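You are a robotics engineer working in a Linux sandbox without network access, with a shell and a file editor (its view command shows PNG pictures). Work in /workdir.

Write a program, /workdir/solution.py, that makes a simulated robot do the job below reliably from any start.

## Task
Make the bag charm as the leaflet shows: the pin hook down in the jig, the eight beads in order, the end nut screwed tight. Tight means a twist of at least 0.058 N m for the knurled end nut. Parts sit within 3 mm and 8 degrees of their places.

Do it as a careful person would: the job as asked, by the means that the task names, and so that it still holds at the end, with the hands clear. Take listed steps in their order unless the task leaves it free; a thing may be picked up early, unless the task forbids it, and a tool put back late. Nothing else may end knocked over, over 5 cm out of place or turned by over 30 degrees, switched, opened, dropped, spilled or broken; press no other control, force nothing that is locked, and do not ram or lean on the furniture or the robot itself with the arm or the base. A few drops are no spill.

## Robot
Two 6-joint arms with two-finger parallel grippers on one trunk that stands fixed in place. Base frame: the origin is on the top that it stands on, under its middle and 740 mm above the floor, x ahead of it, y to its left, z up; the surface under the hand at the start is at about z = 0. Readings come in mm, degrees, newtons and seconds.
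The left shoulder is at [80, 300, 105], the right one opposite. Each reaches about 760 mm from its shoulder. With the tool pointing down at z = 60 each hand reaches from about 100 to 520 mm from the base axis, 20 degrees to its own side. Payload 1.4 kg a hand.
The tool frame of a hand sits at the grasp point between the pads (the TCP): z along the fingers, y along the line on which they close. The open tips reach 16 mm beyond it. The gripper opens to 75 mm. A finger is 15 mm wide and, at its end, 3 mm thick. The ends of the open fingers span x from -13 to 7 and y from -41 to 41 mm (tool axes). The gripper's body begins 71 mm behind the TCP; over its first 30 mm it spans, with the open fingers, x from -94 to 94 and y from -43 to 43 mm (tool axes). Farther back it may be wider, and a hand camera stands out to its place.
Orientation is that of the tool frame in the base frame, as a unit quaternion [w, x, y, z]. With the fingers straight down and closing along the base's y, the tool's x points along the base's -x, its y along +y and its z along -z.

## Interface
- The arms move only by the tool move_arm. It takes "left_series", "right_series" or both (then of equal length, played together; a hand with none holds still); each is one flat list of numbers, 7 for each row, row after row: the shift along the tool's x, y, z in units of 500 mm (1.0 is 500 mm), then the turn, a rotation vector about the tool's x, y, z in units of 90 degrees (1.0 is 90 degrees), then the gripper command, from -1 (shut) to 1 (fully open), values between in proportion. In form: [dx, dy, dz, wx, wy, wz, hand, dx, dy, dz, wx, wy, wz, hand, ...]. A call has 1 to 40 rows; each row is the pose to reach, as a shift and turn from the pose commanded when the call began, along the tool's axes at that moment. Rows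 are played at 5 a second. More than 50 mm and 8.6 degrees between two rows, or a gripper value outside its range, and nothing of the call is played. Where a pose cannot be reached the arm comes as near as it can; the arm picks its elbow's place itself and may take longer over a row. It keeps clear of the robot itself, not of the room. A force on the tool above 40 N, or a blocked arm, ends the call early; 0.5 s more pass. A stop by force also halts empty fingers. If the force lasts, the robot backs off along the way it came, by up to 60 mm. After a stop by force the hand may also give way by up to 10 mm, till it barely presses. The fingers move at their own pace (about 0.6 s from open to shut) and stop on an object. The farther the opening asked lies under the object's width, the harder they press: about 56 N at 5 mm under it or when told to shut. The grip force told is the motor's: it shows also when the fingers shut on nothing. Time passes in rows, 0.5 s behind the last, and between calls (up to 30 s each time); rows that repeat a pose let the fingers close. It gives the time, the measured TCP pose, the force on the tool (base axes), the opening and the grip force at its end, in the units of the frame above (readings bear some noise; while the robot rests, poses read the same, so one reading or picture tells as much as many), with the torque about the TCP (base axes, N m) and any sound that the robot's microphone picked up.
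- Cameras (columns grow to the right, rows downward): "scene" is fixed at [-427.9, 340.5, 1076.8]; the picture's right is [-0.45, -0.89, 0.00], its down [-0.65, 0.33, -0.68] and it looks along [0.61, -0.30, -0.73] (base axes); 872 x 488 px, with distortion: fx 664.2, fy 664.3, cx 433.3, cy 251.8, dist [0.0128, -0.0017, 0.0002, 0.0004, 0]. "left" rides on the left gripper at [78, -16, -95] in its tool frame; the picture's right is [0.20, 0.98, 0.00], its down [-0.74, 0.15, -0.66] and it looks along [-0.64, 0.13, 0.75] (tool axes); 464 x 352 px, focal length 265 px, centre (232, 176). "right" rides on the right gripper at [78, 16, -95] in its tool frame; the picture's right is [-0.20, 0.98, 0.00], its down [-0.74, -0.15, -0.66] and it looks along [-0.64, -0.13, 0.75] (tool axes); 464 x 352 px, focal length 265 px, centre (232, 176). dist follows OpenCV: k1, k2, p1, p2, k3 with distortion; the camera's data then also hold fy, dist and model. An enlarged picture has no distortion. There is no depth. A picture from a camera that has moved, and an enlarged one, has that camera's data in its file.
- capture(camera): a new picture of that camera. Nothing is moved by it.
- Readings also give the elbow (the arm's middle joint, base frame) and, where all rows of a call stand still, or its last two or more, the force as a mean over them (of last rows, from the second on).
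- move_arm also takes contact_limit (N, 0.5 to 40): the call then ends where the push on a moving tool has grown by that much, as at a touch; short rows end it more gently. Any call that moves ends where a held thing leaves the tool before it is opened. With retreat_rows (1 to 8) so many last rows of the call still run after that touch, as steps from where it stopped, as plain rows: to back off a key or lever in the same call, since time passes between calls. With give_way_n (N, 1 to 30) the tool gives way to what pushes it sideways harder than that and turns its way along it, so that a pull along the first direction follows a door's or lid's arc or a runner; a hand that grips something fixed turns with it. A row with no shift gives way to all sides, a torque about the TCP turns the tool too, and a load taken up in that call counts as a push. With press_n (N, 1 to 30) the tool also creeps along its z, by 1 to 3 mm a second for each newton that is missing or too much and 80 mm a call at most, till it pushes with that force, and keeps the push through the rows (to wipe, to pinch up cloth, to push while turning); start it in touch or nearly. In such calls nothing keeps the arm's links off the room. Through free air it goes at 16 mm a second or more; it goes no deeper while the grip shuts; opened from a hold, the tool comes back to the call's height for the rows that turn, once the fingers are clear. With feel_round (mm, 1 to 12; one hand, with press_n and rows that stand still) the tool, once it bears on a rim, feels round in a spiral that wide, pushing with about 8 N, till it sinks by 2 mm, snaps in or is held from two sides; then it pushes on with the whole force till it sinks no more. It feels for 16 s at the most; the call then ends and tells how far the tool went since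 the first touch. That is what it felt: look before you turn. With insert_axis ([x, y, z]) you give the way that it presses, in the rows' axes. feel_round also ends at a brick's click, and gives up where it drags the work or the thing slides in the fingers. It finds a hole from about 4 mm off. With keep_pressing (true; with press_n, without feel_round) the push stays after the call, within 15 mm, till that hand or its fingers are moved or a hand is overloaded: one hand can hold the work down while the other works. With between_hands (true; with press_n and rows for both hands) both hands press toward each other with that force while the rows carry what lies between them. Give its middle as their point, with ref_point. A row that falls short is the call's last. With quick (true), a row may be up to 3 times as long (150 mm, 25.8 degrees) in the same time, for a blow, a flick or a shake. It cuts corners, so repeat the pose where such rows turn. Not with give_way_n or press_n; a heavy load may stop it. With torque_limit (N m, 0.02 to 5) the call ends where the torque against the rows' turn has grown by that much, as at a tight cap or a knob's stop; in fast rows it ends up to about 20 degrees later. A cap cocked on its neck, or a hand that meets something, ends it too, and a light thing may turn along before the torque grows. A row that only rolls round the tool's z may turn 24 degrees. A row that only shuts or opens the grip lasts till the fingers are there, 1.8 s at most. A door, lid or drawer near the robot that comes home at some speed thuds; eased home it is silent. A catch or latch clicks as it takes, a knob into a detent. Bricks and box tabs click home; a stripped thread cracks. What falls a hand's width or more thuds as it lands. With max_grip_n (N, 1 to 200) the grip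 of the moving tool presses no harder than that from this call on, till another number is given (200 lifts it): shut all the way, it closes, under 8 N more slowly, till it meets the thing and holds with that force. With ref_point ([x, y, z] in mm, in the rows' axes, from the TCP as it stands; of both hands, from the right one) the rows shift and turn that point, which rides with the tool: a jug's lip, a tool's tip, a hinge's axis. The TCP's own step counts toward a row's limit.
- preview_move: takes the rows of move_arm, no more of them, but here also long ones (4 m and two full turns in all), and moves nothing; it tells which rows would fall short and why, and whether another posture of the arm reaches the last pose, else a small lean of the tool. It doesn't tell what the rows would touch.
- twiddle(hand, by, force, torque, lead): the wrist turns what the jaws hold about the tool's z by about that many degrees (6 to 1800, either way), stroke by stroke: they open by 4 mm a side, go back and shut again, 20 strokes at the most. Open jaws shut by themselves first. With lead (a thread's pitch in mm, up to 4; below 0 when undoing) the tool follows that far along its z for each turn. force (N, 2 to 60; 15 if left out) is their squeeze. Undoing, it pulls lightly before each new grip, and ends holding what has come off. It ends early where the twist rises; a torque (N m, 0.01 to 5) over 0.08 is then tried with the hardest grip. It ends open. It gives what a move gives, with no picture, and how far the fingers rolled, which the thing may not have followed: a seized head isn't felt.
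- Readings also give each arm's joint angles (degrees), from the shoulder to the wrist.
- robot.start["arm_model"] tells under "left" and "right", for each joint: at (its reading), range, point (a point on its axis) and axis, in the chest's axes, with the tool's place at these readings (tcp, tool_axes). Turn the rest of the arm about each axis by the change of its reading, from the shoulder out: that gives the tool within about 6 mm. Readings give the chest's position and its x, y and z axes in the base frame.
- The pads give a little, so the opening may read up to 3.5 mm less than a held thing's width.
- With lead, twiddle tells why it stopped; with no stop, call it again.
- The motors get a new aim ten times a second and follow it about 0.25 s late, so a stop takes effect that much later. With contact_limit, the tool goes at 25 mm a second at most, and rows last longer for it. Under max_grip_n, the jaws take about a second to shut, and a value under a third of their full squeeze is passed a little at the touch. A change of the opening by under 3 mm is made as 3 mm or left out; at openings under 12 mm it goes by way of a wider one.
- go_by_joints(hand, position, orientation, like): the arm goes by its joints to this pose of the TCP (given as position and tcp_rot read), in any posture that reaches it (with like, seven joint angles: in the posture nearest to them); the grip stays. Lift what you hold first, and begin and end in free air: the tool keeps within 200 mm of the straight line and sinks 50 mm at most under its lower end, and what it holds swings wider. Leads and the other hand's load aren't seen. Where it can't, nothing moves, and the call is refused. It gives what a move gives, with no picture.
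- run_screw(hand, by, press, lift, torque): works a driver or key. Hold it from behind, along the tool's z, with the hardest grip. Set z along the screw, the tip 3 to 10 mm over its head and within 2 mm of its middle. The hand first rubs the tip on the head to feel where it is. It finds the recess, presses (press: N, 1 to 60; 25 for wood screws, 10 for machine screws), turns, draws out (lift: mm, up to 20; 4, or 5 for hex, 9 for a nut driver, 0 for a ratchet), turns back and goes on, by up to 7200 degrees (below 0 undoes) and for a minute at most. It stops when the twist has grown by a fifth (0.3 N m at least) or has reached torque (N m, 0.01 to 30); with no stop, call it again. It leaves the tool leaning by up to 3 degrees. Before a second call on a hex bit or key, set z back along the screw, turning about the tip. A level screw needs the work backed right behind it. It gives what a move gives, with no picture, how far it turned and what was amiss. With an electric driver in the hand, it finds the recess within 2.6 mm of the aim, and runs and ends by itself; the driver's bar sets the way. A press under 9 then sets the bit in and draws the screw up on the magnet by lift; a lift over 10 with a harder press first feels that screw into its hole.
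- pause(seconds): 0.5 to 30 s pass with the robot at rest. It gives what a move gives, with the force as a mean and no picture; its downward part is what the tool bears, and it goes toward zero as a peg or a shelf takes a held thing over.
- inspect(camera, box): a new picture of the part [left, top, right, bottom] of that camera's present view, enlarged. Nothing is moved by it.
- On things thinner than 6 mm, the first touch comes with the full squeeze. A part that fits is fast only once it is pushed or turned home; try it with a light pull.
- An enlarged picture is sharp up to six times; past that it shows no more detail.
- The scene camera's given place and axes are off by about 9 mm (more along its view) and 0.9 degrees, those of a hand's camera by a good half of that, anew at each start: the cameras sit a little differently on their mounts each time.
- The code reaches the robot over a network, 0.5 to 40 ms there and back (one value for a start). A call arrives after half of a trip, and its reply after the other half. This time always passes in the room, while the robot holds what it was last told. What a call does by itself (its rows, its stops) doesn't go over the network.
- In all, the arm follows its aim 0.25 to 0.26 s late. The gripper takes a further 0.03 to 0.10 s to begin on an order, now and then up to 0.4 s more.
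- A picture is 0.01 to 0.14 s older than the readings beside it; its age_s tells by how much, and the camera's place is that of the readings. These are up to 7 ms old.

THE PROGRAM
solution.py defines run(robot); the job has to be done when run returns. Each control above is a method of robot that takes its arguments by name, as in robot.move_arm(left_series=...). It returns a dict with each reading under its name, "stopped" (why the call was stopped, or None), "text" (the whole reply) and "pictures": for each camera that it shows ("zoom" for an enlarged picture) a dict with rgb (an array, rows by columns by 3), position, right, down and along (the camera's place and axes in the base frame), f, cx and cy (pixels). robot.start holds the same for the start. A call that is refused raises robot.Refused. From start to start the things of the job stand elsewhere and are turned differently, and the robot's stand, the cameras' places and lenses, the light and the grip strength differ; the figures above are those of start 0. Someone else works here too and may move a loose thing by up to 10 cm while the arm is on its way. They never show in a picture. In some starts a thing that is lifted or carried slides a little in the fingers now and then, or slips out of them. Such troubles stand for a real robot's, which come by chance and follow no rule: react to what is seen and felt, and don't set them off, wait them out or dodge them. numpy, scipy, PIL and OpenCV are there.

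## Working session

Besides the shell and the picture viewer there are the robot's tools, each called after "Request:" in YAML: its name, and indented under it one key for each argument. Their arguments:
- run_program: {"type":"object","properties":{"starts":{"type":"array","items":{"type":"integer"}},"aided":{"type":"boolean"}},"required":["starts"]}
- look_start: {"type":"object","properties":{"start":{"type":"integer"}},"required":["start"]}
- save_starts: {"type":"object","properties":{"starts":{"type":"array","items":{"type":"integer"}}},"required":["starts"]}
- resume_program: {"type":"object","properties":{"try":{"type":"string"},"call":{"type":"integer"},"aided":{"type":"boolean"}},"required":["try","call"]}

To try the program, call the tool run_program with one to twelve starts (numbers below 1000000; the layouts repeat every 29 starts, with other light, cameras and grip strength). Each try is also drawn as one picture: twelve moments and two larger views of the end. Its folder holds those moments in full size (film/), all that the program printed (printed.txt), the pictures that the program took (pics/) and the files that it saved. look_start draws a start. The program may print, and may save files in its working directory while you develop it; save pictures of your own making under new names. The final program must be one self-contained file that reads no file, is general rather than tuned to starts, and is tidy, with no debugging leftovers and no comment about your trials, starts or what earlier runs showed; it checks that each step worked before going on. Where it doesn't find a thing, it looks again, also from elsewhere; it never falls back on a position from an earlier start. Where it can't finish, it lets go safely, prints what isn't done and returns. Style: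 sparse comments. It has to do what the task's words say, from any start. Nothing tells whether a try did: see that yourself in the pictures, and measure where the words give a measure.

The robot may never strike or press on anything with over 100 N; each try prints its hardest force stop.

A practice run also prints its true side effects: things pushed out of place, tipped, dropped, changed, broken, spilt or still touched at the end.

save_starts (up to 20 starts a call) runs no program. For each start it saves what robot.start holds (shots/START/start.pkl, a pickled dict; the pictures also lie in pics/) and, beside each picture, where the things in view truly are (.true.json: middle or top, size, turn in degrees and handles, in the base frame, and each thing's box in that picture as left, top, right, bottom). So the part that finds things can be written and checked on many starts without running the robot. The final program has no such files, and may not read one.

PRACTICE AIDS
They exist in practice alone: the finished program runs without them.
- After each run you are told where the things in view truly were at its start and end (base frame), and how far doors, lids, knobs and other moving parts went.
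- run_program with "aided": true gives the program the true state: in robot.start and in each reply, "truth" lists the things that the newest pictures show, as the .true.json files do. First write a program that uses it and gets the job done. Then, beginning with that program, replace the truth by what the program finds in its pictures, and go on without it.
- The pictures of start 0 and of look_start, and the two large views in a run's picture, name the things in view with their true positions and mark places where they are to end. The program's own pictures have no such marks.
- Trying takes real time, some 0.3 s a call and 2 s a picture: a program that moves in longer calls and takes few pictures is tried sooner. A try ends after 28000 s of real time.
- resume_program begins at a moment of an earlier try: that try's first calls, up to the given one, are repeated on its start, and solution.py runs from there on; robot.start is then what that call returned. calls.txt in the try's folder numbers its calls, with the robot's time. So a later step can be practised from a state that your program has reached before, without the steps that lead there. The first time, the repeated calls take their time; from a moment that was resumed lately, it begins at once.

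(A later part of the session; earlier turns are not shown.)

```bash
cd /workdir; cat src/scene.py src/plan.py
```

```text
# --------------------------------------------------------------- the bench

class Part:
    def __init__(self, kind, pose):
        self.kind, (self.p, self.R) = kind, pose
        self.placed = False

    @property
    def pose(self):
        return self.p, self.R

    def spheres(self):
        return np.array([[0, 0, 0, 0.6 * max(self.kind.width, self.kind.height)]])

    def distance(self, points):
        x, y, z = np.moveaxis((points - self.p) @ self.R, -1, 0)
        half = self.kind.width / 2
        if self.kind.square:
            return to_box(np.stack([x, y, z], -1), 0, 0.0, half)
        d = np.stack([np.hypot(x, y) - half + 2, np.abs(z) - self.kind.height / 2 + 2], -1)
        return norm(np.maximum(d, 0)) + np.minimum(d.max(-1), 0) - 2


class Pin(Part):
    def __init__(self, pose):
        super().__init__(PIN, pose)

    def spheres(self):
        return np.array([(0, 0, z, 9) for z in np.arange(-19, PIN_TIP, 16)])

    def at(self, z):
        return self.p + z * self.R[:, 2]

    def distance(self, points):
        hook = to_box((points - self.p) @ self.R, -12.5 * UP, 0.0, np.array([8.8, 6, 15.5]))
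        return np.minimum(hook, to_rod(points, self.p, self.at(PIN_TIP), 1.5))


def to_fixture(points, pose, boxes):
    """Distance to boxes (x, y, half length, half width, height) that stand on the table."""
    local = (points - pose[0]) @ pose[1]
    return np.min([to_box(local, np.array([x, y, 0]), 0.0, np.array(half)) for x, y, *half in boxes], 0)


BOARD_BOXES = [(0, 0, 85, 60, 10)] + [(x, y, 1.5, 1.5, 16) for x in (-55, 0, 55) for y in (-30, 30)]
CLUTTER_TOP = 85.0
JIG_BOXES = [(0, 0, 40, 25, JIG_TOP), (0, 0, 62, 13, 3), (-51, 0, 5, 5, 6), (51, 0, 5, 5, 6)]
REST_BOXES = [(0, 0, 65, 20, 6), (-50, 0, 5, 20, 25), (50, 0, 5, 20, 25)]


def coarse_spheres(side, q):
    centres, radii = arm_spheres(*chain(side, q), hand_spheres(side, 75))
    keep = (radii > 8) | (np.arange(len(radii)) % 5 == 0)
    return centres[..., keep, :], radii[keep]


def leeway(arm, q, other):
    """How far the arm is from where the robot's own guard, going by the motors' angles, would halt it."""
    centres, radii = coarse_spheres(arm.side, q)
    hand, reach = centres[..., :-10, :], radii[:-10]
    gaps = [to_rod(centres, *post) - radii - 16 for post in POSTS[:2]] + [to_feet(hand) - reach - 16]
    gaps += [to_rod(hand, *post) - reach - 28 for post in POSTS[2:]]
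    gaps.append((norm(hand[..., None, :] - centres[..., None, -3:, :]) - radii[-3:]).min(-1) - reach - 10)
    if other:
        others, sizes = coarse_spheres(other.side, other.joints)
        gaps.append((norm(centres[..., None, :] - others) - sizes).min(-1) - radii - 52)
    return np.concatenate(gaps, -1).min(-1)


class Bench:
    """The cameras, the arms and what is known of the things on the table."""

    def __init__(self, robot):
        self.robot = robot
        self.arms = {side: Arm(robot, side) for side in SIDE}
        self.scene = FixedCamera(robot.start["pictures"]["scene"])
        self.cameras = [self.scene] + list(self.arms.values())
        self.tables = {}
        for camera in self.cameras:
            self.note_table(camera, robot.start["pictures"][camera.side]["rgb"])
        self.leaflet, self.leaflet_doubt = None, 70.0
        self.boards, self.jig, self.rest, self.clutter = [], None, None, None
        self.pin, self.parts, self.views = None, [], []
        self.grasp, self.tight = None, False

    def other(self, arm):
        return self.arms["left" if arm.side == "right" else "right"]

    def add(self, part):
        if part.kind is PIN:
            self.pin = part
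        else:
            self.parts.append(part)

    def remove(self, part):
        self.pin = None if part is self.pin else self.pin
        self.parts = [other for other in self.parts if other is not part]

    def charm(self):
        """The parts that are in place, from the pin up."""
        return [part for part in [self.pin] + self.parts if part is not None and part.placed]

    def stack_top(self):
        """How far up the pin the beads reach."""
        return COLLAR + sum(part.kind.height for part in self.charm()[1:] if part.kind is not NUT)

    def note_table(self, camera, rgb):
        colour = table_colour(rgb)
        if colour is not None:
            self.tables.setdefault(camera.side, []).append(colour)

    def make_view(self, camera, picture):
        seen = self.tables.get(camera.side) or sum(self.tables.values(), [])
        view = View(camera, picture, np.median(seen, 0))
        view.hands = [(arm, view.joints if arm is camera else arm.joints, arm.opening) for arm in self.arms.values()]
        view.update()
        return view

    def capture(self, camera):
        picture = self.robot.capture(camera=camera.side)["pictures"][camera.side]
        self.note_table(camera, picture["rgb"])
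        return self.make_view(camera, picture)

    def zoom(self, camera, uv, factor):
        size = np.array(self.robot.start["pictures"][camera.side]["rgb"].shape[1::-1])
        half = size / (2 * np.clip(factor, 1, 6))
        uv = np.clip(uv, half, size - half)
        box = np.r_[uv - half, uv + half].round(2).tolist()
        return self.make_view(camera, self.robot.inspect(camera=camera.side, box=box)["pictures"]["zoom"])

    def close_up(self, camera, place, radius):
        """An enlarged picture of what lies within radius of a place."""
        picture = self.robot.start["pictures"][camera.side]
        eye, axes = camera.camera_pose(camera.joints)
        v = (place - eye) @ axes
        uv = v[:2] / v[2] * picture["f"] + [picture["cx"], picture["cy"]]
        return self.zoom(camera, uv, len(picture["rgb"]) / 2 / (radius * picture["f"] * norm(v) / v[2] ** 2))

    def hidden(self, view):
        """The pixels in which the robot or the leaflet may show."""
        mask = paint_hull(view, leaflet_points(*self.leaflet, self.leaflet_doubt / 2))
        for arm, q, opening in view.hands:
            mask |= paint_spheres(view, *arm.spheres(q, opening))
        for a, b, radius in POSTS:
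            mask |= paint_spheres(view, np.linspace(a, b, int(norm(b - a) / 25) + 2), np.full(99, radius))
        if view.camera is self.scene:
            dark = cv2.blur(view.rgb[..., 0], (5, 5)) < 0.6 * np.exp(view.table[0])
            size = int(view.f / 35)
            mask |= cv2.dilate(cv2.erode(dark.astype(np.uint8), np.ones((size, size))), np.ones((2 * size,) * 2)) > 0
        return mask

    def fixtures(self):
        found = [(board, BOARD_BOXES) for board in self.boards] + [(self.jig, JIG_BOXES), (self.rest, REST_BOXES)]
        return [(pose, boxes) for pose, boxes in found if pose is not None]

    def ground(self, p):
        """The level of what lies under a point."""
        under = [boxes[0][4] for pose, boxes in self.fixtures() if to_fixture(p * [1, 1, 0], pose, boxes[:1]) < 0]
        return max(under, default=0.0)

    def distance(self, points, without=()):
        """From points to the nearest thing that is not an arm."""
        foot, yaw = self.leaflet
        slide = spin(2, yaw) @ X * self.leaflet_doubt
        d = [to_leaflet(points, foot + s * slide, yaw) - self.leaflet_doubt / 4 for s in (-1, 1)]
        d = np.min(d + [to_feet(points), points[..., 2] - (CLUTTER_TOP if self.clutter is None else 0)], 0)
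        low = points[..., 2] < 90
        for pose, boxes in self.fixtures():
            if not any(pose is thing for thing in without):
                near = low & (norm(points - pose[0]) < 190)
                d[near] = np.minimum(d[near], to_fixture(points[near], pose, boxes))
        if self.clutter is not None and not any(self.clutter is thing for thing in without):
            d = np.minimum(d, np.hypot(Mosaic.at(self.clutter, points), np.maximum(points[..., 2] - CLUTTER_TOP, 0)))
        for thing in self.parts + [self.pin]:
            if thing is not None and not any(thing is other for other in without):
                near = norm(points - thing.p) < (260 if thing is self.pin else 90)
                d[near] = np.minimum(d[near], thing.distance(points[near]))
        return d

    def clearance(self, arm, q, opening=None, without=()):
        """The least gap between the arm and anything else: as it is, or empty at the given opening."""
        if opening is None:
            hand = np.r_[hand_spheres(arm.side, max(arm.opening, arm.grip)), arm.load]
        else:
            hand = hand_spheres(arm.side, opening)
        centres, radii = arm_spheres(*arm.links(q), hand)
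        room = (self.distance(centres[..., :-3, :], without) - 1.15 * radii[:-3]).min(-1)
        other = None if any(self.other(arm) is thing for thing in without) else self.other(arm)
        if other:
            bulky = (radii > 8) | (np.arange(len(radii)) % 5 == 0)
            room = np.minimum(room, (self.to_arm(other, centres[..., bulky, :]) - radii[bulky]).min(-1) - 15)
        for refused in arm.refused:
            room = np.minimum(room, 8 * (np.abs(q - refused).max(-1) / DEG - 4))
        return np.minimum(room, 4 * leeway(arm, q, other))

    def to_arm(self, arm, points, q=None):
        centres, radii = arm.spheres(arm.joints if q is None else q, arm.opening)
        bulky = (radii > 5) | (np.arange(len(radii)) % 5 == 0)
        return (norm(points[..., None, :] - centres[bulky]) - radii[bulky]).min(-1)

    def sight(self, eyes, target, arms, without=(), skip=5.0):
        """How clear the lines from eyes to the target are: the least gap beside them, per distance from it."""
        steps = skip + np.array([0, 3, 7, 12, 20, 30, 45, 60, 80, 100, 125, 150, 180, 220, 270, 330, 400, 480])
        steps = np.minimum(steps, norm(eyes - target)[..., None] - 40)
        points = target + unit(eyes - target)[..., None, :] * steps[..., None]
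        gaps = np.min([self.distance(points, without)] + [self.to_arm(arm, points) for arm in arms], 0)
        return (gaps / np.minimum(steps, 60)).min(-1)

    def make_room(self, arm, q, margin):
        """Parks the other arm if it is in the way of these joint angles, or of any in a row of them."""
        if (self.clearance(arm, q) < np.minimum(self.clearance(arm, q, without=[self.other(arm)]), margin)).any():
            self.park(self.other(arm), q)

    def travel(self, arm, q, margin=22.0, **options):
        """Takes the arm to these joint angles; the other arm gives way if it has to."""
        self.make_room(arm, q, margin)
        try:
            path = find_path(arm.joints, q, lambda qs: self.clearance(arm, qs), margin)
        except Trouble:
            self.park(self.other(arm), q)
            path = find_path(arm.joints, q, lambda qs: self.clearance(arm, qs), margin / 2)
        arm.follow(path[1:], **options)

    def polar_pose(self, arm, inward, radius, height, swing, tilt):
        """Joints for a pose given about the shoulder (degrees), drawn in until it is clear; or None."""
        direction = -SIDE[arm.side] * inward * DEG
        radii = np.arange(radius, 130, -20.0)
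        points = shoulder(arm.side) * [1, 1, 0] + radii[:, None] * (spin(2, direction) @ X) + height * UP
        q, room = arm.reach(points, orient(direction - SIDE[arm.side] * swing * DEG, tilt * DEG))
        good = np.flatnonzero((room > 4) & (self.clearance(arm, q) > 18))
        return q[good[0]] if len(good) else None

    def park(self, arm, others_goal=None):
        """Folds the arm beside its foot, clear of where the other arm is to go."""
        other = self.other(arm)
        for inward in (-60, -80, -30, 0, 30, 60, -110, 90):
            q = self.polar_pose(arm, inward, 190, 190, 0, 15)
            if q is None:
                continue
            centres, radii = arm.spheres(q, arm.opening)
            goals = np.reshape([] if others_goal is None else others_goal, (-1, 6))
            if all((self.to_arm(other, centres, goal) - radii).min() > 65 for goal in goals):
                return arm.follow(find_path(arm.joints, q, lambda qs: self.clearance(arm, qs), 22)[1:])

    def viewpoint(self, arm, target, merit, ranges, without, skip):
        """The merit of the best place for the arm's camera, how clear the sight is there, and its joint angles."""
        heading, tilt, far = grid(np.arange(0, 360, 10) * DEG, np.arange(-20, 75, 10) * DEG, ranges)
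        R, other = orient(heading, tilt), self.other(arm)
        busy = len(other.load) > 0
        place, axes = arm.camera_in_tool()
        way = R @ unit(axes @ [0, -0.15, 1])
        eye = target - far[:, None] * way
        q, room = arm.reach(eye - R @ place, R)
        keep = (room > 6) & ((eye - R @ place)[:, 2] > 60)
        keep[keep] = self.clearance(arm, q[keep], 75, [] if busy else [other]) > 22
        if not keep.any():
            return -np.inf, -1, None
        q, eye, far, way = q[keep], eye[keep], far[keep], way[keep]
        clear = np.minimum(self.sight(eye, target, [other] * busy, without, skip), 0.15)
        score = merit(-way) + 8 * clear - far / 700 - 0.15 * np.abs(q - arm.joints).max(1)
        return score.max(), clear[score.argmax()], q[score.argmax()]

    def look(self, target, merit, ranges=(190, 240, 300, 370), without=(), skip=5.0):
        """Points an empty hand's camera at the target from the direction with most merit; gives that arm."""
        options = {}
        for arm in sorted(self.arms.values(), key=lambda arm: abs(norm((target - shoulder(arm.side))[:2]) - 300)):
            if not len(arm.load) and all(clear < 0.1 for _, clear, _ in options.values()):
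                options[arm] = self.viewpoint(arm, target, merit, ranges, without, skip)
        arm = max(options, key=lambda arm: options[arm][0])
        (_, clear, q), other = options[arm], self.other(arm)
        if q is None:
            raise Trouble("no place to look from")
        if self.sight(arm.camera_pose(q)[0], target, [other], without, skip) < clear - 0.01:
            self.park(other, q)
        if np.abs(q - arm.joints).max() > 4 * DEG or arm.grip < 70:
            self.travel(arm, q, grip=75)
        return arm


# ---------------------------------------------------------------- planning

LIFT, RETREAT = 50.0, 40.0


class Grasp:
    """How an arm holds a part: the part's place and axes in the tool's axes."""

    def __init__(self, arm, part, p, R, width, opening):
        self.arm, self.part, self.p, self.R = arm, part, p, R
        self.width, self.opening = width, opening

    def tool(self, p, R):
        """The tool's pose that gives the part this pose."""
        R = R @ self.R.T
        return p - R @ self.p, R

    def held(self):
        p, R = self.arm.pose
        return p + R @ self.p, R @ self.R

    def note(self, p, R):
        """Takes this as the part's present pose."""
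        place, axes = self.arm.pose
        self.p, self.R = (p - place) @ axes, axes.T @ R
        spheres = self.part.spheres()
        self.arm.load = np.c_[self.p + spheres[:, :3] @ self.R.T, spheres[:, 3]]

    def bring(self, p, R, **options):
        return self.arm.go(*self.tool(p, R), **options)


def ways_to_take(part, by_ends):
    """Tool axes in the part's axes, the point on its axis to grip and the width there."""
    kind, tilts = part.kind, np.arange(-180, 180, 5) * DEG
    if kind is PIN:
        around, tilt, station = grid(np.arange(0, 360, 10) * DEG, tilts, [36.0, 50, 65, 80, 95])
        return orient(around, tilt), station, np.full(len(tilt), kind.width)
    around, tilt = grid(np.arange(0, 360, 90 if kind.square else 10) * DEG, tilts)
    axes, widths = orient(around, tilt), np.full(len(tilt), kind.width)
    if by_ends:
        axes = np.concatenate([axes] + [spin(0, s * np.pi / 2) @ orient(0.0, tilts) for s in (-1, 1)])
        widths = np.r_[widths, np.full(2 * len(tilts), kind.height)]
    return axes, np.zeros(len(axes)), widths


def grasps(bench, arm, part, by_ends, without):
    """The ways in which the arm can take the part where it lies, with their merits."""
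    axes, station, width = ways_to_take(part, by_ends)
    way, depth = grid(np.flatnonzero((part.R @ axes)[:, 2, 2] < -0.67), [9.0, 11, 12.5, 14, 14.8])
    R = part.R @ axes[way]
    point = np.c_[np.interp(depth, [9, 15], [-1.5, 1.5]), 0 * depth, depth]
    hold = point - station[way, None] * axes[way, 2]
    p = part.p - np.einsum("nij,nj->ni", R, hold)
    q, room = arm.reach(np.array([p, p - 15 * R[..., 2], p - LIFT * R[..., 2], p + 15 * UP, p + LIFT * UP]), R)
    room, gap, play = room.min(0), np.zeros(len(p)), np.zeros(len(p))
    without = [part, bench.other(arm), *without]
    deepest = np.full(len(axes), np.inf)
    for size, deep in itertools.product(np.unique(width), np.unique(depth)):
        test = np.flatnonzero((room > 4) & (width[way] == size) & (depth == deep) & (deepest[way] > deep - 2.2))
        for slack in (5.0, 9.0, 16.0):
            found = bench.clearance(arm, q[0, test], size + slack + 3, without)
            test, found = test[found > 1], found[found > 1]
            clear = bench.clearance(arm, q[1:, test], size + slack + 3, without).min(0) > 2
            test = test[clear]
            gap[test], play[test] = found[clear], slack
        deepest[way[test]] = np.minimum(deepest[way[test]], deep)
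    merit = (0.2 * np.minimum(gap, 4) + 0.08 * play + 0.03 * np.minimum(room, 25) - 0.25 * np.maximum(depth - 10, 0)
             - 0.01 * station[way] - 2 * np.abs(R[:, 2, 1]))
    merit[play > 0] += 0.08 * np.minimum(leeway(arm, q[0, play > 0], None), 15)
    return [(merit[i], Grasp(arm, part, hold[i], axes[way[i]].T, width[way[i]], width[way[i]] + play[i]))
            for i in np.flatnonzero(play > 0)]


def placing(bench, grasp, axes, places, need, merit=0.0):
    """The best of these axes for taking the part down through the places, the first `need` at least.

    Gives its merit, the axes, the first place and the last clear one; or None.
    """
    arm = grasp.arm
    places = np.broadcast_to(places, (len(axes),) + np.shape(places)[-2:])
    p, R = grasp.tool(places, axes[:, None])
    q, room = arm.reach(p, R)
    room = np.minimum.accumulate(np.minimum(room, arm.reach(p[:, -1:] - RETREAT * R[..., 2], R)[1] + 3), 1)
    merit = merit + 0.03 * np.minimum(room[:, need - 1], 25)
    rows = np.flatnonzero((room[:, need - 1] > 5) & (merit > -5))
    rows = rows[np.argsort(-merit[rows])[:24]]
    gap = np.minimum.accumulate(bench.clearance(arm, q[rows], grasp.width + 10, [grasp.part, bench.other(arm)]), 1)
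    count = np.sum((gap > 1.5) & (room[rows] > 5), 1)
    options = [(merit[i] + 0.005 * norm(places[i, n - 1] - places[i, 0]) + 0.1 * min(clear, 5),
                axes[i], places[i, 0], places[i, n - 1]) for i, n, clear in zip(rows, count, gap[:, need - 1]) if n >= need]
    return max(options, key=lambda option: option[0], default=None)


def plan(bench, part, goal, by_ends=False, without=()):
    """The best grasp from which goal(grasp) finds a placing, or None."""
    best = {}
    for arm in bench.arms.values():
        for merit, grasp in grasps(bench, arm, part, by_ends, without):
            pose = np.r_[grasp.R[:, 2], grasp.R[:, 0] if part.kind is PIN else [], grasp.p @ grasp.R[:, 2] // 15]
            key = arm, tuple(np.round(pose if part.kind is PIN else pose[:3], 2))
            if key not in best or merit > best[key][0]:
                best[key] = merit, grasp
    options = [(merit + found[0], grasp) for merit, grasp in best.values() for found in [goal(grasp)] if found]
    return max(options, key=lambda option: option[0], default=(0, None))[1]


def into_jig(bench):
    centre, R = bench.jig
    places = centre + (JIG_TOP + np.array([[50], [35], [15], [0]])) * UP
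    return lambda grasp: placing(bench, grasp, R @ spin(2, [0, np.pi]), places, 4)


def slant_merit(grasp):
    return -1.5 * np.abs(grasp.R[0, 2] * np.sign(grasp.R[2, 2]) - 0.45)


def onto_pin(bench, kind, seat):
    """The goal of a bead whose middle is to come to this height on the pin."""
    axes = bench.jig[1] @ spin(2, np.arange(0, 360, 90 if kind.square else 10) * DEG)
    axes = np.r_[axes, axes @ spin(0, np.pi)]
    heights = np.arange(seat, PIN_TIP + kind.height / 2 + 32, 6.0)[::-1]
    need = np.sum(heights > PIN_TIP - kind.height / 2 - 10)
    places = bench.pin.p + heights[:, None] * bench.pin.R[:, 2]
    return lambda grasp: placing(bench, grasp, axes, places, need, slant_merit(grasp))


def clear_turns(bench, grasp, place):
    """The longest clockwise row of yaws that a part held upright can take at a place and above it."""
    arm, yaws = grasp.arm, np.arange(0, -720, -5) * DEG
    q, room = arm.reach(*grasp.tool(place + np.array([[[0]], [[15]], [[32]]]) * UP, spin(2, yaws[:72])))
    good = (room > 5).all(0)
    if good.any():
        good[good] = bench.clearance(arm, q[:, good], grasp.opening, [grasp.part, bench.pin, bench.other(arm)]).min(0) > 1.5
    rows = ndimage.label(np.tile(good, 2))[0]
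    yaws = yaws[rows == np.bincount(rows, rows > 0).argmax()] if good.any() else yaws[:0]
    return yaws[max(0, len(yaws) - 29) // 2:][:29]


def onto_thread(bench, place):
    """The goal of the nut: over the pin, with room to turn it clockwise."""
    def goal(grasp):
        yaws = clear_turns(bench, grasp, place)
        return (len(yaws) / 20 + slant_merit(grasp), spin(2, yaws[1]), place + 30 * UP, place) if len(yaws) > 8 else None
    return goal


def crown_grasp(bench, part, place):
    """A grasp of the charm's top at a place that leaves room to turn, and its yaws."""
    options = [Grasp(arm, part, 13.3 * UP, orient(0.0, tilt * DEG).T, part.kind.width, 26.0)
               for tilt in (30, 25, 35, 40) for arm in bench.arms.values()]
    options = [(grasp, clear_turns(bench, grasp, place)) for grasp in options]
    grasp, yaws = max(options, key=lambda option: min(len(option[1]), 22))
    if len(yaws) < 9:
        raise Trouble("there is no room at the top of the charm")
    return grasp, yaws


def free_spot(bench, arm, part):
    inward, radius = grid(np.arange(-40, 100, 5) * DEG, np.arange(220, 400, 20.0))
    spots = shoulder(arm.side) * [1, 1, 0] + radius[:, None] * (spin(2, -SIDE[arm.side] * inward) @ X)
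    radii = np.arange(0, 130 if part.kind is PIN else 80, 12)
    heights = bench.distance(spots[:, None, None] + np.array([ring(r, 24, 24) for r in radii]), [part]).min(2)
    return spots[np.argmax(np.cumprod(heights > 22, 1).sum(1) - norm(spots - bench.jig[0]) / 200)]


def handy_way(bench, arm, spot, part):
    """The direction in which a part lies best at a spot: away from the arm, or for the pin one that lets it reach the jig."""
    outward = unit((spot - shoulder(arm.side)) * [1, 1, 0])
    for angle in (90, -90, 125, -125, 0, 180) if part.kind is PIN else ():
        way = spin(2, -SIDE[arm.side] * angle * DEG) @ outward
        if plan(bench, Pin(lying_pin(spot + 4.5 * UP, way, np.pi / 2)), into_jig(bench), without=[part]):
            return way, 1.0
    return outward, 0.2 if part.kind is PIN else 1.0


def onto_table(bench, part):
    """The goal of a part that is put down in a free place, upright or lying so that it can be taken well."""
    spots = {arm: free_spot(bench, arm, part) for arm in bench.arms.values()}
    ways = {arm: handy_way(bench, arm, spot, part) for arm, spot in spots.items()}
    heading, tilt = grid(np.arange(0, 360, 15) * DEG, np.arange(-30, 36, 5) * DEG)
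    kind, is_pin = part.kind, part.kind is PIN

    def goal(grasp):
        axes, (way, worth) = orient(heading, tilt) @ grasp.R, ways[grasp.arm]
        axis = axes[..., 2]
        slant, along = np.arccos(np.clip(axis[:, 2], -1, 1)) / DEG, unit(axis[:, :2]) @ way[:2]
        if kind.name not in ("nut", "pin"):
            slant, along = np.minimum(slant, 180 - slant), np.abs(along)
        merit = np.select([slant < (0 if is_pin else 16), np.abs(slant - 90) < (3 if is_pin else 31), slant > 170],
                          [4 - slant / 10, 2 * worth * along - np.abs(slant - 90) / 20, -9.0 if is_pin else -3.0], -9.0)
        low = np.full(len(axes), 7.5) if is_pin else -(axes[:, 2] @ kind.shape.points.T).min(1)
        places = spots[grasp.arm] - 60 * is_pin * axis[:, None] + (low[:, None] + [LIFT, 20, 1.5])[..., None] * UP
        return placing(bench, grasp, axes, places, 3, merit)
    return goal
```

```bash
cd /workdir; sed -n 1,330p src/job.py
```

```text
# ---------------------------------------------------------------- handling

GRIP, HARDEST_GRIP = 25, 200
SLOT = Raised(JIG, -JIG_TOP)


def refit(bench, part, views):
    """Corrects a resting part's pose by the close-ups taken on the way to it."""
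    kind, view = part.kind, views[-1]
    fit = search(view, kind.shape, [part.pose], 8 / len(views), [4, 4, 4, 0.03, 0.03, 0.03])
    if fit is None or fit.score < 0.2:
        raise Trouble(f"the {kind.name} part is not where it was")
    if len(views) == 1 and kind is not PIN:
        part.p, part.R = settle(bench, view, kind, fit.pose)
    else:
        fit = Fit(views, kind.shape, fit.pose, [2, 2, 0.4, 0.01, 0.01, 0.02], prior=part.pose)
        part.p, part.R = fit.p, fit.R if kind is PIN else part.R


def take(bench, grasp):
    arm, part = grasp.arm, grasp.part
    p, R = grasp.tool(*part.pose)
    bench.travel(arm, arm.reach(p - LIFT * R[:, 2], R)[0], grip=grasp.opening)
    views = []
    for back in (15, 0):
        views.append(bench.close_up(arm, *((part.at(15), 50) if part.kind is PIN else (part.p, 24))))
        refit(bench, part, views)
        p, R = grasp.tool(*part.pose)
        arm.go(p - back * R[:, 2], R)
    grasp.note(*part.pose)
    bench.remove(part)
    bench.grasp = grasp
    arm.set_grip(0, max_grip_n=GRIP)
    arm.shift(LIFT * UP)
    check_held(grasp)


def check_held(grasp):
    if not max(grasp.width - 4.5, 0.8) < grasp.arm.opening < grasp.width + 2.5:
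        raise Trouble(f"the {grasp.part.kind.name} part is not in the fingers")


def release(bench, grasp, pose):
    arm, part = grasp.arm, grasp.part
    arm.set_grip(grasp.width + 10)
    arm.load, (part.p, part.R) = arm.load[:0], pose
    bench.remove(part)
    bench.add(part)
    arm.shift(-RETREAT * arm.pose[1][:, 2])


def carry(bench, grasp, goal):
    """Takes the held part to the first place of its goal; gives the axes and the last place."""
    found = goal(grasp)
    if found is None:
        raise Trouble(f"the {grasp.part.kind.name} part sits badly in the fingers")
    _, R, first, last = found
    way = first - grasp.held()[0]
    if norm(way[:2]) < 20 and way[2] > 0:
        grasp.arm.shift(way[2] * UP)
    bench.travel(grasp.arm, grasp.arm.reach(*grasp.tool(first, R))[0], 15.0)
    check_held(grasp)
    return R, last


def put_down(bench, grasp, goal):
    R, place = carry(bench, grasp, goal)
    grasp.bring(place, R, tries=2)
    release(bench, grasp, (place, R))
    bench.grasp = None


def watches(bench, arm, target):
    eye, axes = arm.camera_pose(arm.joints)
    return (norm(target - eye) < 400 and angle_between(target - eye, axes[:, 2]) < 30 * DEG
            and bench.sight(eye, target, [bench.other(arm)], bench.charm(), 12.0) > 0.05)


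def anchored_view(bench, camera, middle, radius, shape, pose):
    """A close-up, slid so that a thing at rest shows where it is known to be; None if that is not seen."""
    view = bench.close_up(camera, middle, radius)
    spread = [8, 8, 3, 0.003, 0.003, 0.003] if shape is SLOT else [8, 8, 0.1, 0.003, 0.003, 0.02]
    fit = search(view, shape, [pose], 10, spread, axes_along(unit(pose[0] - view.eye)), grain=0.3)
    if fit is None or fit.score < 0.25:
        return None
    view.slide(pose[0] - fit.p)
    return view


def spot_held(view, grasp, shape, pose, swung=True):
    """Fits the held part near a pose; it may have slid and swung between the pads."""
    p, R = grasp.arm.pose
    pads = p + 12 * R[:, 2]
    for reach, swings in ((7, [0]), (12, np.arange(-32, 33, 8) if swung else [0])):
        turns = [turn(swing * DEG * R[:, 1]) for swing in swings]
        poses = [(pads + swing @ (pose[0] - pads), swing @ pose[1]) for swing in turns]
        fit = search(view, shape, poses, reach, [5, 5, 5] + [0.08 if swung else 0.03] * 3, grain=0.3, count=4)
        if fit and fit.score > 0.45:
            break
    return fit if fit and fit.score > 0.27 else None


def asideness(way, rays):
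    return np.max([np.abs(np.sin(bearing(way) - bearing(ray))) for ray in rays] or [0], 0)


def measure(bench, grasp, middle, radius, anchor):
    """Sees the held part beside an anchor at rest from two sides, and notes its pose."""
    arm, observer, kind = grasp.arm, bench.other(grasp.arm), grasp.part.kind
    shape, pose, closing = SHANK if kind is PIN else kind.shape, grasp.held(), arm.pose[1][:, 1]
    views, fits, rays, tried = [], [], [], []

    def merit(way):
        behind_finger = np.maximum(np.abs(way @ closing) - 0.7, 0) * (kind is not PIN)
        repeated = sum(np.maximum(way @ other - 0.85, 0) for other in tried)
        return 3 * np.minimum(asideness(way, rays), 0.85) - 2 * np.abs(way[:, 2] - 0.3) - 8 * (behind_finger + repeated)

    check_held(grasp)
    for attempt in range(6):
        camera = observer if attempt else arm
        if attempt > 1:
            bench.look(middle, merit, (240, 300), bench.charm(), 12.0)
        elif attempt and not watches(bench, observer, middle):
            continue
        tried.append(unit(camera.camera_pose(camera.joints)[0] - middle))
        view = anchored_view(bench, camera, middle, radius, *anchor)
        fit = view and spot_held(view, grasp, shape, pose, kind is PIN or not views)
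        if not fit or (kind is not PIN and fit.shown < 0.4 and attempt < 4):
            continue
        views.append(view)
        fits.append(fit)
        rays.append(unit(view.eye - fit.p))
        pose = (fit if kind is PIN else max(fits, key=lambda fit: fit.evidence)).pose
        if asideness(rays[-1], rays) > 0.5:
            p = meeting_point([view.eye for view in views], rays)
            pose = Fit(views, shape, (p, pose[1]), [2, 2, 2, 0.03, 0.03, 0.03], reach=0.9).pose
            pose = (pose[0], rolled(views, pose).R) if kind is PIN else pose
            grasp.note(*pose)
            return pose
    raise Trouble(f"the held {kind.name} part was not seen from two sides")


def beside_pin(bench, grasp):
    """Whether a camera shows the pin running past the held bead and not into it."""
    kind, (p, R) = grasp.part.kind, grasp.held()
    below = rod(-kind.height / 2 - 22, -kind.height / 2 - 2, 0.5)
    for arm in bench.arms.values():
        if arm is grasp.arm or watches(bench, arm, p):
            view = bench.close_up(arm, p - 10 * UP, 36)
            bead = spot_held(view, grasp, kind.shape, (p, R))
            wire = bead and search(view, below, [(bead.p, bench.pin.R)], 16, [5, 5, 5, 0.03, 0.03, 0.03], grain=0.3)
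            if wire and wire.score > 0.5 and abs((wire.p - bead.p) @ unit(np.cross(UP, view.eye - p))) > 6:
                return True
    return False


def squared(kind, held, R):
    """The axes that a held part is to take: R, or for a round one the nearest with that axis."""
    if kind.square or kind is PIN:
        return R
    return turn(np.cross(held[:, 2], R[:, 2])) @ held


def align(bench, grasp, goal, place, R, *what):
    """Brings the held part to a pose beside an anchor, by sight; gives its axes."""
    kind, off = grasp.part.kind, np.inf
    for attempt in range(7):
        R = squared(kind, grasp.held()[1], R)
        if norm(rotvec(R @ grasp.held()[1].T)) > 12 * DEG:
            R = carry(bench, grasp, goal)[0]
        grasp.bring(place, R)
        p, axes = measure(bench, grasp, *what)
        off = norm(across(p - place, R[:, 2])) + 0.25 * norm(rotvec(axes @ squared(kind, axes, R).T)) / DEG
        if off < 1.0 + 0.2 * attempt and abs((p - place) @ R[:, 2]) < 2:
            return squared(kind, axes, R)
    raise Trouble(f"the {kind.name} part stays {off:.1f} mm off its line")


def lower(grasp, places, R, step=3.0):
    """Takes the held part down through the places; tells whether nothing was in its way."""
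    for place in places:
        grasp.bring(place, R, step=step, tries=1)
        if (grasp.held()[0] - place)[2] > 3.5:
            return False
    return True


def sweep(grasp, centre, yaw, rate=8.0, **options):
    """Turns the hand about the vertical through centre, by rate degrees a row."""
    start = bearing((grasp.arm.aimed_pose[1] @ grasp.R)[:, 0])
    angle = wrap(yaw - start)
    yaws = start + np.linspace(0, angle, int(abs(angle) / (rate * DEG)) + 2)
    return grasp.arm.play(grasp.arm.reach(*grasp.tool(centre, spin(2, yaws)))[0], **options)


# --------------------------------------------------------------- the charm

def charm_anchor(bench, height, depth, nut=None):
    """The charm's shape from depth under a height upward, and its pose about that height.

    A nut at the given place only hides what lies behind it.
    """
    pin, low = bench.pin, height - depth
    parts = [(part.kind, (part.p - pin.p)[2]) for part in bench.charm()[1:] if nut is None or part.kind is not NUT]
    levels = [(DISC, 0.0)] * bool(low < COLLAR) + [(kind.shape, z) for kind, z in parts if z + kind.height / 2 > low]
    cover = [] if nut is None else [(NUT.shape, (nut - pin.p)[2])]
    shapes = [Stack(levels + cover, len(levels))] if levels else []
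    if nut is None and bench.charm()[-1].kind is not NUT:
        low = max(low, bench.stack_top())
        shapes += [Raised(POINT, PIN_TIP)] + [rod(low, PIN_TIP - 10, 0.5)] * bool(low < PIN_TIP - 12)
    return Raised(Group(*shapes), -height), (pin.at(height), pin.R)


def confirm(bench, part, least=0.25):
    """Whether a part shows in its place on the charm."""
    kind, tried = part.kind, []
    middle, shape = (part.p + 15 * UP, SHANK) if kind is PIN else (part.p, kind.shape)
    below = [other for other in bench.charm()[1:] if other is not part]
    anchor = (below[-1].kind.shape, below[-1].pose) if below else (SLOT, (bench.jig[0] + JIG_TOP * UP, bench.jig[1]))
    for arm in [*bench.arms.values(), None, None]:
        if arm is None:
            arm = bench.look(middle, lambda way: slanting(tried)(way) - 2 * way[:, 2], (240, 300), bench.charm(), 15.0)
        elif not watches(bench, arm, middle):
            continue
        tried.append(unit(arm.camera_pose(arm.joints)[0] - middle))
        view = anchored_view(bench, arm, middle, 36, *anchor)
        poses = upright_poses(kind, part.p) if kind.square else [part.pose]
        fit = view and search(view, shape, poses, 3, [1, 1, 0.1, 0.02, 0.02, 0.04], axes_along(tried[-1]), grain=0.3)
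        if fit and fit.score > least and norm(fit.p - part.p) < (3.5 if kind is NUT else 2):
            return fit
    return None


def gauged_view(bench, arm, middle, radius):
    """A close-up whose camera is placed and turned by one of the jig; None if the jig does not show."""
    p, R = seat_of(bench, PIN)
    gauge = anchored_view(bench, arm, p - 12 * UP, 60, SLOT, (p, R))
    if gauge is None:
        return None
    jig = Fit([gauge], SLOT, (p, R), [3, 3, 3, 0.03, 0.03, 0.03])
    view, swing = bench.close_up(arm, middle, radius), R @ jig.R.T
    view.slide(p + swing @ (gauge.eye - jig.p) - view.eye)
    view.axes = swing @ view.axes
    return view


def charm_views(bench, middle, radius):
    """Yields gauged close-ups of the charm from across the slot, each from another side."""
    slot, tried = bench.jig[1][:, 0], []

    def merit(way):
        return 3 * np.minimum(asideness(way, [slot]), 0.85) + slanting(tried)(way) - way[:, 2]

    for _ in range(4):
        arm = bench.look(bench.pin.at(55), merit, (300, 370), bench.charm(), 15.0)
        tried.append(unit(arm.camera_pose(arm.joints)[0] - bench.pin.p))
        view = gauged_view(bench, arm, middle, radius)
        if view:
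            yield view


def stance(bench, allowed=1.8):
    """The pose of the pin, which can lean along the slot; None if it does not show.

    A tip that is farther off than allowed is looked at twice.
    """
    pin, shape, views = bench.pin, charm_anchor(bench, 0.0, 0.0)[0], []
    leans = turn(np.arange(-24, 25, 1.5)[:, None] * DEG * bench.jig[1][:, 1])
    poses = [(pin.p + 19 * (lean[:, 2] - UP), lean @ pin.R) for lean in leans]
    for view in charm_views(bench, pin.at(70), 88):
        fit = search(view, shape, poses, 2, [1, 0.3, 0.4, 0.0003, 0.1, 0.02], bench.jig[1], grain=0.7, others=views)
        if fit and fit.score > 0.25:
            if views or norm((fit.p + PIN_TIP * fit.R[:, 2] - pin.p)[:2]) < allowed:
                return fit.pose
            views.append(view)
    return None


def nudge(bench, grasp, anchor, pose, wanted):
    """Takes hold of a part of the charm that has this pose and sets it to the wanted one."""
    arm, (p, R) = grasp.arm, grasp.tool(*pose)
    bench.travel(arm, arm.reach(p - 30 * R[:, 2], R)[0], 12.0, grip=grasp.opening)
    arm.go(p, R, step=6.0)
    view = anchored_view(bench, arm, pose[0], 30, *anchor)
    error = arm.camera_pose(arm.joints)[0] - view.eye if view else 0
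    grasp.bring(pose[0] + error, pose[1])
    arm.set_grip(0, max_grip_n=GRIP)
    grasp.bring(wanted[0] + error, wanted[1], step=3.0, tries=2)
    arm.set_grip(grasp.opening)
    arm.shift(-RETREAT * arm.pose[1][:, 2])


def square_up(bench, cube):
    """Turns the cube on top of the charm square to the jig, less what tightening will turn it."""
    wanted = bench.jig[1] @ spin(2, 1.5 * DEG)
    for attempt in range(4):
        fits = (search(view, cube.kind.shape, upright_poses(cube.kind, cube.p), 4, [2, 2, 0.4, 0.01, 0.01, 0.2], grain=0.3)
                for view in charm_views(bench, cube.p, 25))
        fit = next((fit for fit in fits if fit and fit.score > 0.25), None)
        if fit is None:
            raise Trouble("the cube does not show on the charm")
        off = wrap(bearing(fit.R[:, 0]) - bearing(wanted[:, 0]), np.pi / 2)
        cube.R = spin(2, off) @ wanted
        grasp = abs(off) > (2.5 + 0.5 * attempt) * DEG and plan(bench, cube, lambda grasp: (slant_merit(grasp),))
        if not grasp:
            return
        nudge(bench, grasp, (cube.kind.shape, cube.pose), cube.pose, (cube.p, wanted))
    raise Trouble("the cube does not stay square")


def straighten(bench):
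    """Stands the pin upright if it leans, and squares the cube if that is the last bead on it."""
    pin, top = bench.pin, bench.charm()[-1]
    part = top if top.kind is NUT else pin
    height = (top.p - pin.p)[2] if top.kind is NUT else max(PIN_TIP - 12, bench.stack_top() + 8.5)
    for allowed in (1.8, 2.0, 2.3, 2.6):
        pose = stance(bench, allowed)
        if pose is None:
            raise Trouble("the pin does not show in the jig")
        p, R = pose
        if norm((p + PIN_TIP * R[:, 2] - pin.p)[:2]) < allowed:
            return top.kind.square and square_up(bench, top)
        grasp, yaws = crown_grasp(bench, part, pin.at(height))
        grasp.opening, crown, upright = 36.0, p + height * R[:, 2], spin(2, yaws[len(yaws) // 2])
        anchor = charm_anchor(bench, height, 35)[0], (crown, R)
        nudge(bench, grasp, anchor, (crown, axes_along(R[:, 2]) @ upright), (pin.at(height), upright))
    raise Trouble("the pin leans in the jig")
```

```bash
cd /workdir; sed -n 330,620p src/job.py; cat src/full.py
```

```text
def nut_gap(bench, arm, expected):
    """The gap under the nut on the pin, as the arm's camera shows it; None if it does not."""
    top = bench.stack_top()
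    place = bench.pin.at(top + expected + NUT.height / 2)
    view = anchored_view(bench, arm, place - 4 * UP, 26, *charm_anchor(bench, top, 20, place))
    fit = view and search(view, NUT.shape, [(place, bench.pin.R)], 7, [3, 3, 0.3, 0.03, 0.03, 0.03],
                          axes_along(unit(place - view.eye)), grain=0.3)
    if not fit or fit.score < 0.3:
        return None
    seen = meeting_point([view.eye, place], [unit(fit.p - view.eye), UP])
    return expected + (seen - place)[2] if norm((seen - place)[:2]) < 1.2 else None


# ----------------------------------------------------------------- the job

NUT_RESTS = 4.2     # the gap under the nut before its thread takes
TWIST = 0.11        # N m, about twice the least that counts as tight


def locate(bench, kind):
    """A loose part of this kind, just seen from near."""
    near = None
    for _ in range(4):
        loose = [part for part in bench.parts if part.kind is kind and not part.placed]
        part = max(loose, key=lambda part: abs(part.R[2, 2])) if loose and near is None else find_part(bench, kind, near)
        if examine(bench, part):
            return part
        near = part.p
        bench.remove(part)
    raise Trouble(f"a {kind.name} part was not found")


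def fetch(bench, kind, goal):
    """Picks a part up so that it can reach its goal; an awkward one is first put down anew."""
    for _ in range(5):
        if kind is PIN:
            find_pin(bench)
        part = bench.pin if kind is PIN else locate(bench, kind)
        grasp = plan(bench, part, goal)
        if grasp:
            take(bench, grasp)
            return grasp
        staging = onto_table(bench, part)
        grasp = plan(bench, part, staging, by_ends=True)
        if grasp is None:
            raise Trouble(f"the {kind.name} part cannot be reached")
        take(bench, grasp)
        put_down(bench, grasp, staging)
    raise Trouble(f"the {kind.name} part could not be set right")


def seat_of(bench, kind):
    """The pose of the next part on the charm."""
    if kind is PIN:
        return bench.jig[0] + JIG_TOP * UP, bench.jig[1]
    return bench.pin.at(bench.stack_top() + kind.height / 2 + (kind is NUT) * NUT_RESTS / 2), bench.pin.R


def leave(bench, grasp, pose):
    """Lets go of a part on the charm and checks that it is there."""
    release(bench, grasp, pose)
    if not confirm(bench, grasp.part):
        raise Trouble(f"the {grasp.part.kind.name} part is not in its place")
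    bench.grasp = None


def stand_pin(bench):
    goal = into_jig(bench)
    grasp = fetch(bench, PIN, goal)
    R, seat = carry(bench, grasp, goal)
    for _ in range(4):
        R = align(bench, grasp, goal, seat + (5 - HOOK_END) * UP, R, seat + 18 * UP, 36, (SLOT, seat_of(bench, PIN)))
        if lower(grasp, seat + np.array([[22], [15], [8], [-0.5]]) * UP, R):
            grasp.part.placed = True
            leave(bench, grasp, (seat, R))
            return straighten(bench)
    raise Trouble("the hook does not go into the slot")


def over_tip(bench, grasp, goal, R):
    """Lines the held part up just over the pin's tip; gives its axes."""
    pin, half = bench.pin, grasp.part.kind.height / 2
    for gap in (12, 5):
        R = align(bench, grasp, goal, pin.at(PIN_TIP + gap + half), R, pin.at(PIN_TIP + 4), 30, charm_anchor(bench, PIN_TIP, 40))
    return R


def lift_off(bench, grasp):
    grasp.arm.shift((bench.pin.at(PIN_TIP + 15 + grasp.part.kind.height / 2) - grasp.held()[0])[2] * UP)


def thread(bench, kind):
    pin, (seat, _) = bench.pin, seat_of(bench, kind)
    goal = onto_pin(bench, kind, (seat - pin.p)[2] + 1)
    grasp = fetch(bench, kind, goal)
    R, last = carry(bench, grasp, goal)
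    through = pin.at(PIN_TIP - min(8 + kind.height / 2, PIN_TIP - (seat - pin.p)[2] - 1))
    for _ in range(4):
        R = over_tip(bench, grasp, goal, R)
        if lower(grasp, [pin.at(PIN_TIP + kind.height / 2 - 6), through], R) and not beside_pin(bench, grasp):
            break
        lift_off(bench, grasp)
    else:
        raise Trouble(f"the {kind.name} bead does not go on the pin")
    grasp.part.placed = True
    bench.make_room(grasp.arm, grasp.arm.reach(*grasp.tool(np.linspace(through, last, 4), R))[0], 8)
    grasp.bring(last, R, step=6.0, tries=1)
    leave(bench, grasp, (seat, R))
    if kind.square:
        straighten(bench)


def start_nut(bench):
    """Sets the nut on the pin and gives it a first turn under a light push."""
    rest = bench.pin.at(bench.stack_top() + NUT_RESTS + NUT.height / 2)
    goal = onto_thread(bench, rest - 2 * UP)
    grasp = fetch(bench, NUT, goal)
    arm, R = grasp.arm, carry(bench, grasp, goal)[0]
    for _ in range(4):
        R = over_tip(bench, grasp, goal, R)
        lower(grasp, [rest + 3 * UP, rest], R, 2.0)
        gap = nut_gap(bench, arm, NUT_RESTS)
        if gap is not None and gap < NUT_RESTS + 2:
            break
        lift_off(bench, grasp)
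    else:
        raise Trouble("the nut does not go on the pin")
    grasp.part.placed = True
    p, axes = arm.aimed_pose
    centre, yaws = p + axes @ grasp.p - (gap - NUT_RESTS + 2) * UP, clear_turns(bench, grasp, rest - 2 * UP)
    if len(yaws):
        bench.make_room(arm, arm.reach(*grasp.tool(centre, spin(2, yaws)))[0], 10)
        sweep(grasp, centre, yaws[-1])
    leave(bench, grasp, seat_of(bench, NUT))


def sound_out(bench, grasp, yaws):
    """Swings the open hand over the nut; gives where the seated nut's middle is for this arm, and the arm's sag."""
    arm, top, errors, sags = grasp.arm, bench.stack_top(), [], []
    above = grasp.part.p + 22 * UP
    anchor = charm_anchor(bench, top, 20, grasp.part.p)
    bench.park(bench.other(arm), arm.reach(*grasp.tool(above, spin(2, yaws)))[0])
    bench.travel(arm, arm.reach(*grasp.tool(above, spin(2, yaws[-1])))[0], 12.0, grip=grasp.opening)
    for yaw in np.linspace(yaws[-1], yaws[0], 4):
        sweep(grasp, above, yaw)
        sags.append(arm.aimed_pose[0] - arm.pose[0])
        view = anchored_view(bench, arm, bench.pin.at(top), 28, *anchor)
        if view:
            seen = Fit([view], *anchor, [8, 8, 8, 0.02, 0.02, 0.02]).p
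            errors.append(arm.camera_pose(arm.joints)[0] - view.eye + seen - anchor[1][0])
    if len(errors) < 3:
        raise Trouble("the top of the charm was not seen")
    return bench.pin.at(top + NUT.height / 2) + np.mean(errors, 0), np.mean(sags, 0)


def grip_nut(grasp, place, yaw, force):
    """Shuts the fingers on the nut alone, going higher where they meet the wider bead under it."""
    for rise in (0, 2, 4):
        grasp.bring(place + rise * UP, spin(2, yaw), step=6.0, tolerance=1.2, tries=2)
        grasp.arm.set_grip(0, max_grip_n=force)
        if NUT.width - 4 < grasp.arm.opening < NUT.width + 0.5:
            return rise
        grasp.arm.set_grip(grasp.opening)
    raise Trouble("the fingers do not shut on the nut")


def screw(bench):
    """Runs the nut down stroke by stroke until its twist has stopped two strokes in a row."""
    nut = bench.charm()[-1]
    grasp, yaws = crown_grasp(bench, nut, nut.p)
    arm, (seated, sag) = grasp.arm, sound_out(bench, grasp, yaws)
    gap, gaps, unseen, stops = NUT_RESTS / 2, [], 0, 0
    for stroke in range(90):
        seen = nut_gap(bench, arm, gap)
        gap, unseen = (gap, unseen + 1) if seen is None else (max(seen, 0.0), 0)
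        gaps.append(gap)
        if unseen > 2 or (stroke > 14 and gap > gaps[-15] - 0.3):
            raise Trouble("the nut does not run down the thread")
        feel = gap < 1.9 or unseen
        seated = seated + grip_nut(grasp, seated + gap * UP, yaws[0], HARDEST_GRIP if feel else GRIP) * UP / 2
        centre = seated + sag + gap * UP
        push = min(2 + 0.2 * stroke, 4) * (gap > NUT_RESTS - 1) * UP
        if stops:
            stopped = sweep(grasp, centre, yaws[8], 3.0, torque_limit=TWIST)
        else:
            stopped = sweep(grasp, centre - push, yaws[-1], **({"torque_limit": TWIST} if feel else {}))
        arm.set_grip(grasp.opening)
        stops = stops + 1 if "torque" in (stopped or "") and gap < 1.5 else 0
        if stops == 2:
            bench.tight, nut.p = True, bench.pin.at(bench.stack_top() + NUT.height / 2)
            return arm.shift(RETREAT * UP)
        sweep(grasp, centre, yaws[0])
    raise Trouble("the nut does not get tight")


def let_go(bench):
    """Empties the hands and backs them off; a part that is not on the charm is put on the table."""
    grasp = bench.grasp
    if grasp and len(grasp.arm.load):
        arm, part = grasp.arm, grasp.part
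        if part.placed or arm.opening < 0.8:
            return release(bench, grasp, grasp.held())
        grasp.width = arm.opening
        arm.shift(RETREAT * UP)
        return put_down(bench, grasp, onto_table(bench, part))
    for arm in bench.arms.values():
        if arm.grip < 20:
            arm.set_grip(30)
        if bench.clearance(arm, arm.joints) < 12:
            arm.shift(-25 * arm.pose[1][:, 2])


def recover(bench):
    """After a mishap: frees the hands, stands the pin upright and finds the part that was handled last."""
    let_go(bench)
    part = bench.grasp and bench.grasp.part
    there = None
    if part:
        bench.remove(part)
        if norm((part.p - bench.jig[0])[:2]) < 70:
            there = Pin(seat_of(bench, PIN)) if part.kind is PIN else Part(part.kind, seat_of(bench, part.kind))
            there.placed = True
            bench.add(there)
    try:
        for arm in bench.arms.values():
            bench.park(arm)
        if bench.charm() and (there is not bench.pin or stance(bench)):
            straighten(bench)
        if there and confirm(bench, there, 0.36):
            part = there = None
    finally:
        bench.remove(there)
    if part and part.kind is PIN:
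        find_pin(bench, part.at(60) * [1, 1, 0])
    elif part:
        find_part(bench, part.kind, part.p * [1, 1, 0] + 10 * UP)
    bench.grasp = None


def take_stock(bench):
    survey(bench)
    for kind in [KINDS[name] for name in ORDER] + [NUT]:
        if sum(part.kind is kind for part in bench.parts) < kind.count:
            hunt(bench, kind, bench.views, None, 3)


def steps_left(bench):
    """What is still to do, as names and actions."""
    steps = [("the pin", stand_pin)]
    steps += [(f"the {name} bead", lambda bench, name=name: thread(bench, KINDS[name])) for name in ORDER]
    steps += [("setting the nut on", start_nut)]
    first = [("finding the things", take_stock)] * (bench.clutter is None)
    return first + steps[len(bench.charm()):] + [("screwing the nut tight", screw)] * (not bench.tight)


def work(bench):
    """Does the steps in order and tries again after mishaps; gives the last mishap if it gives up."""
    mishaps, upset = [], False
    while True:
        steps = steps_left(bench)
        try:
            if upset:
                recover(bench)
                upset = False
            elif steps:
                steps[0][1](bench)
            else:
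                return straighten(bench)
        except Exception as mishap:
            upset = True
            mishaps.append(len(steps))
            if mishaps.count(len(steps)) > 8 or len(mishaps) > 36:
                return mishap


def finish(bench):
    mishap = work(bench)
    for action in [let_go] * 2 * bool(mishap) + [lambda bench, arm=arm: bench.park(arm) for arm in bench.arms.values()]:
        try:
            action(bench)
        except Trouble as trouble:
            print("A hand could not be drawn back:", trouble)
    if mishap:
        print(f"Not done: {', '.join(name for name, _ in steps_left(bench)) or 'standing the pin upright'} ({mishap}).")
    else:
        print("The charm is made.")
trace_calls('hunt','find_part','find_pin','examine','examine_pin','plan','take','carry','put_down','measure','align','refit','confirm','lower','beside_pin','spot_held',
            'stance','straighten','nut_gap','sound_out','sweep','let_go','recover','crown_grasp','Bench.park')
_go=Arm.go
def logged_go(self,p,R=None,**k):
    r=_go(self,p,R,**k); say('      go',self.side,p.round(1),'err',(self.pose[0]-p).round(1),'F',self.reading[self.side+'_force'],'open',self.opening); return r
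Arm.go=logged_go
def say_truth(b):
    if not TRUTH or b.jig is None: return
    b.robot.capture(camera='scene')
    say('TRUTH',' | '.join('%s %s y%.0f t%.0f'%(t['name'].split()[0],np.array(t['centre'],int),t['yaw'],t['tilt']) for t in sorted(TRUTH,key=lambda t:t['centre'][2]) if norm((t['centre']-b.jig[0])[:2])<25 and t['name'].split()[0] in('charm','purple','knurled')))
def stepped(fn):
    def step(b,*a):
        say('STEP',fn.__name__,*map(brief,a))
        try: fn(b,*a)
        except Trouble as e: say('MISHAP',fn.__name__,e); raise
        except Exception as e: say('MISHAP BUG',traceback.format_exc()[-1200:]); raise
        finally: dump(b)
        if fn.__name__=='take_stock': say('jig',b.jig[0],bearing(b.jig[1][:,0])/DEG,'rest',b.rest and b.rest[0],' '.join(map(brief,b.parts)))
        say_truth(b); checkpoint(b,'%s%d'%(fn.__name__,len(b.charm())))
    return step
for n in ('take_stock','stand_pin','thread','start_nut','screw','recover'): globals()[n]=stepped(globals()[n])
_confirm=confirm
def confirm(b,part,*a):
    f=_confirm(b,part,*a)
    if f and part.kind.square: say('CUBE yaw',wrap(bearing(f.R[:,0])-bearing(b.jig[1][:,0]),np.pi/2)/DEG)
    return f
def run(robot):
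    b=dev_bench(robot)
    try: finish(b)
    except Exception as e: say(traceback.format_exc()); print('FAILED',e)
    import resource; say('END rss',resource.getrusage(0).ru_maxrss/1e3,'cpu',time.process_time())
    dump(b)
```

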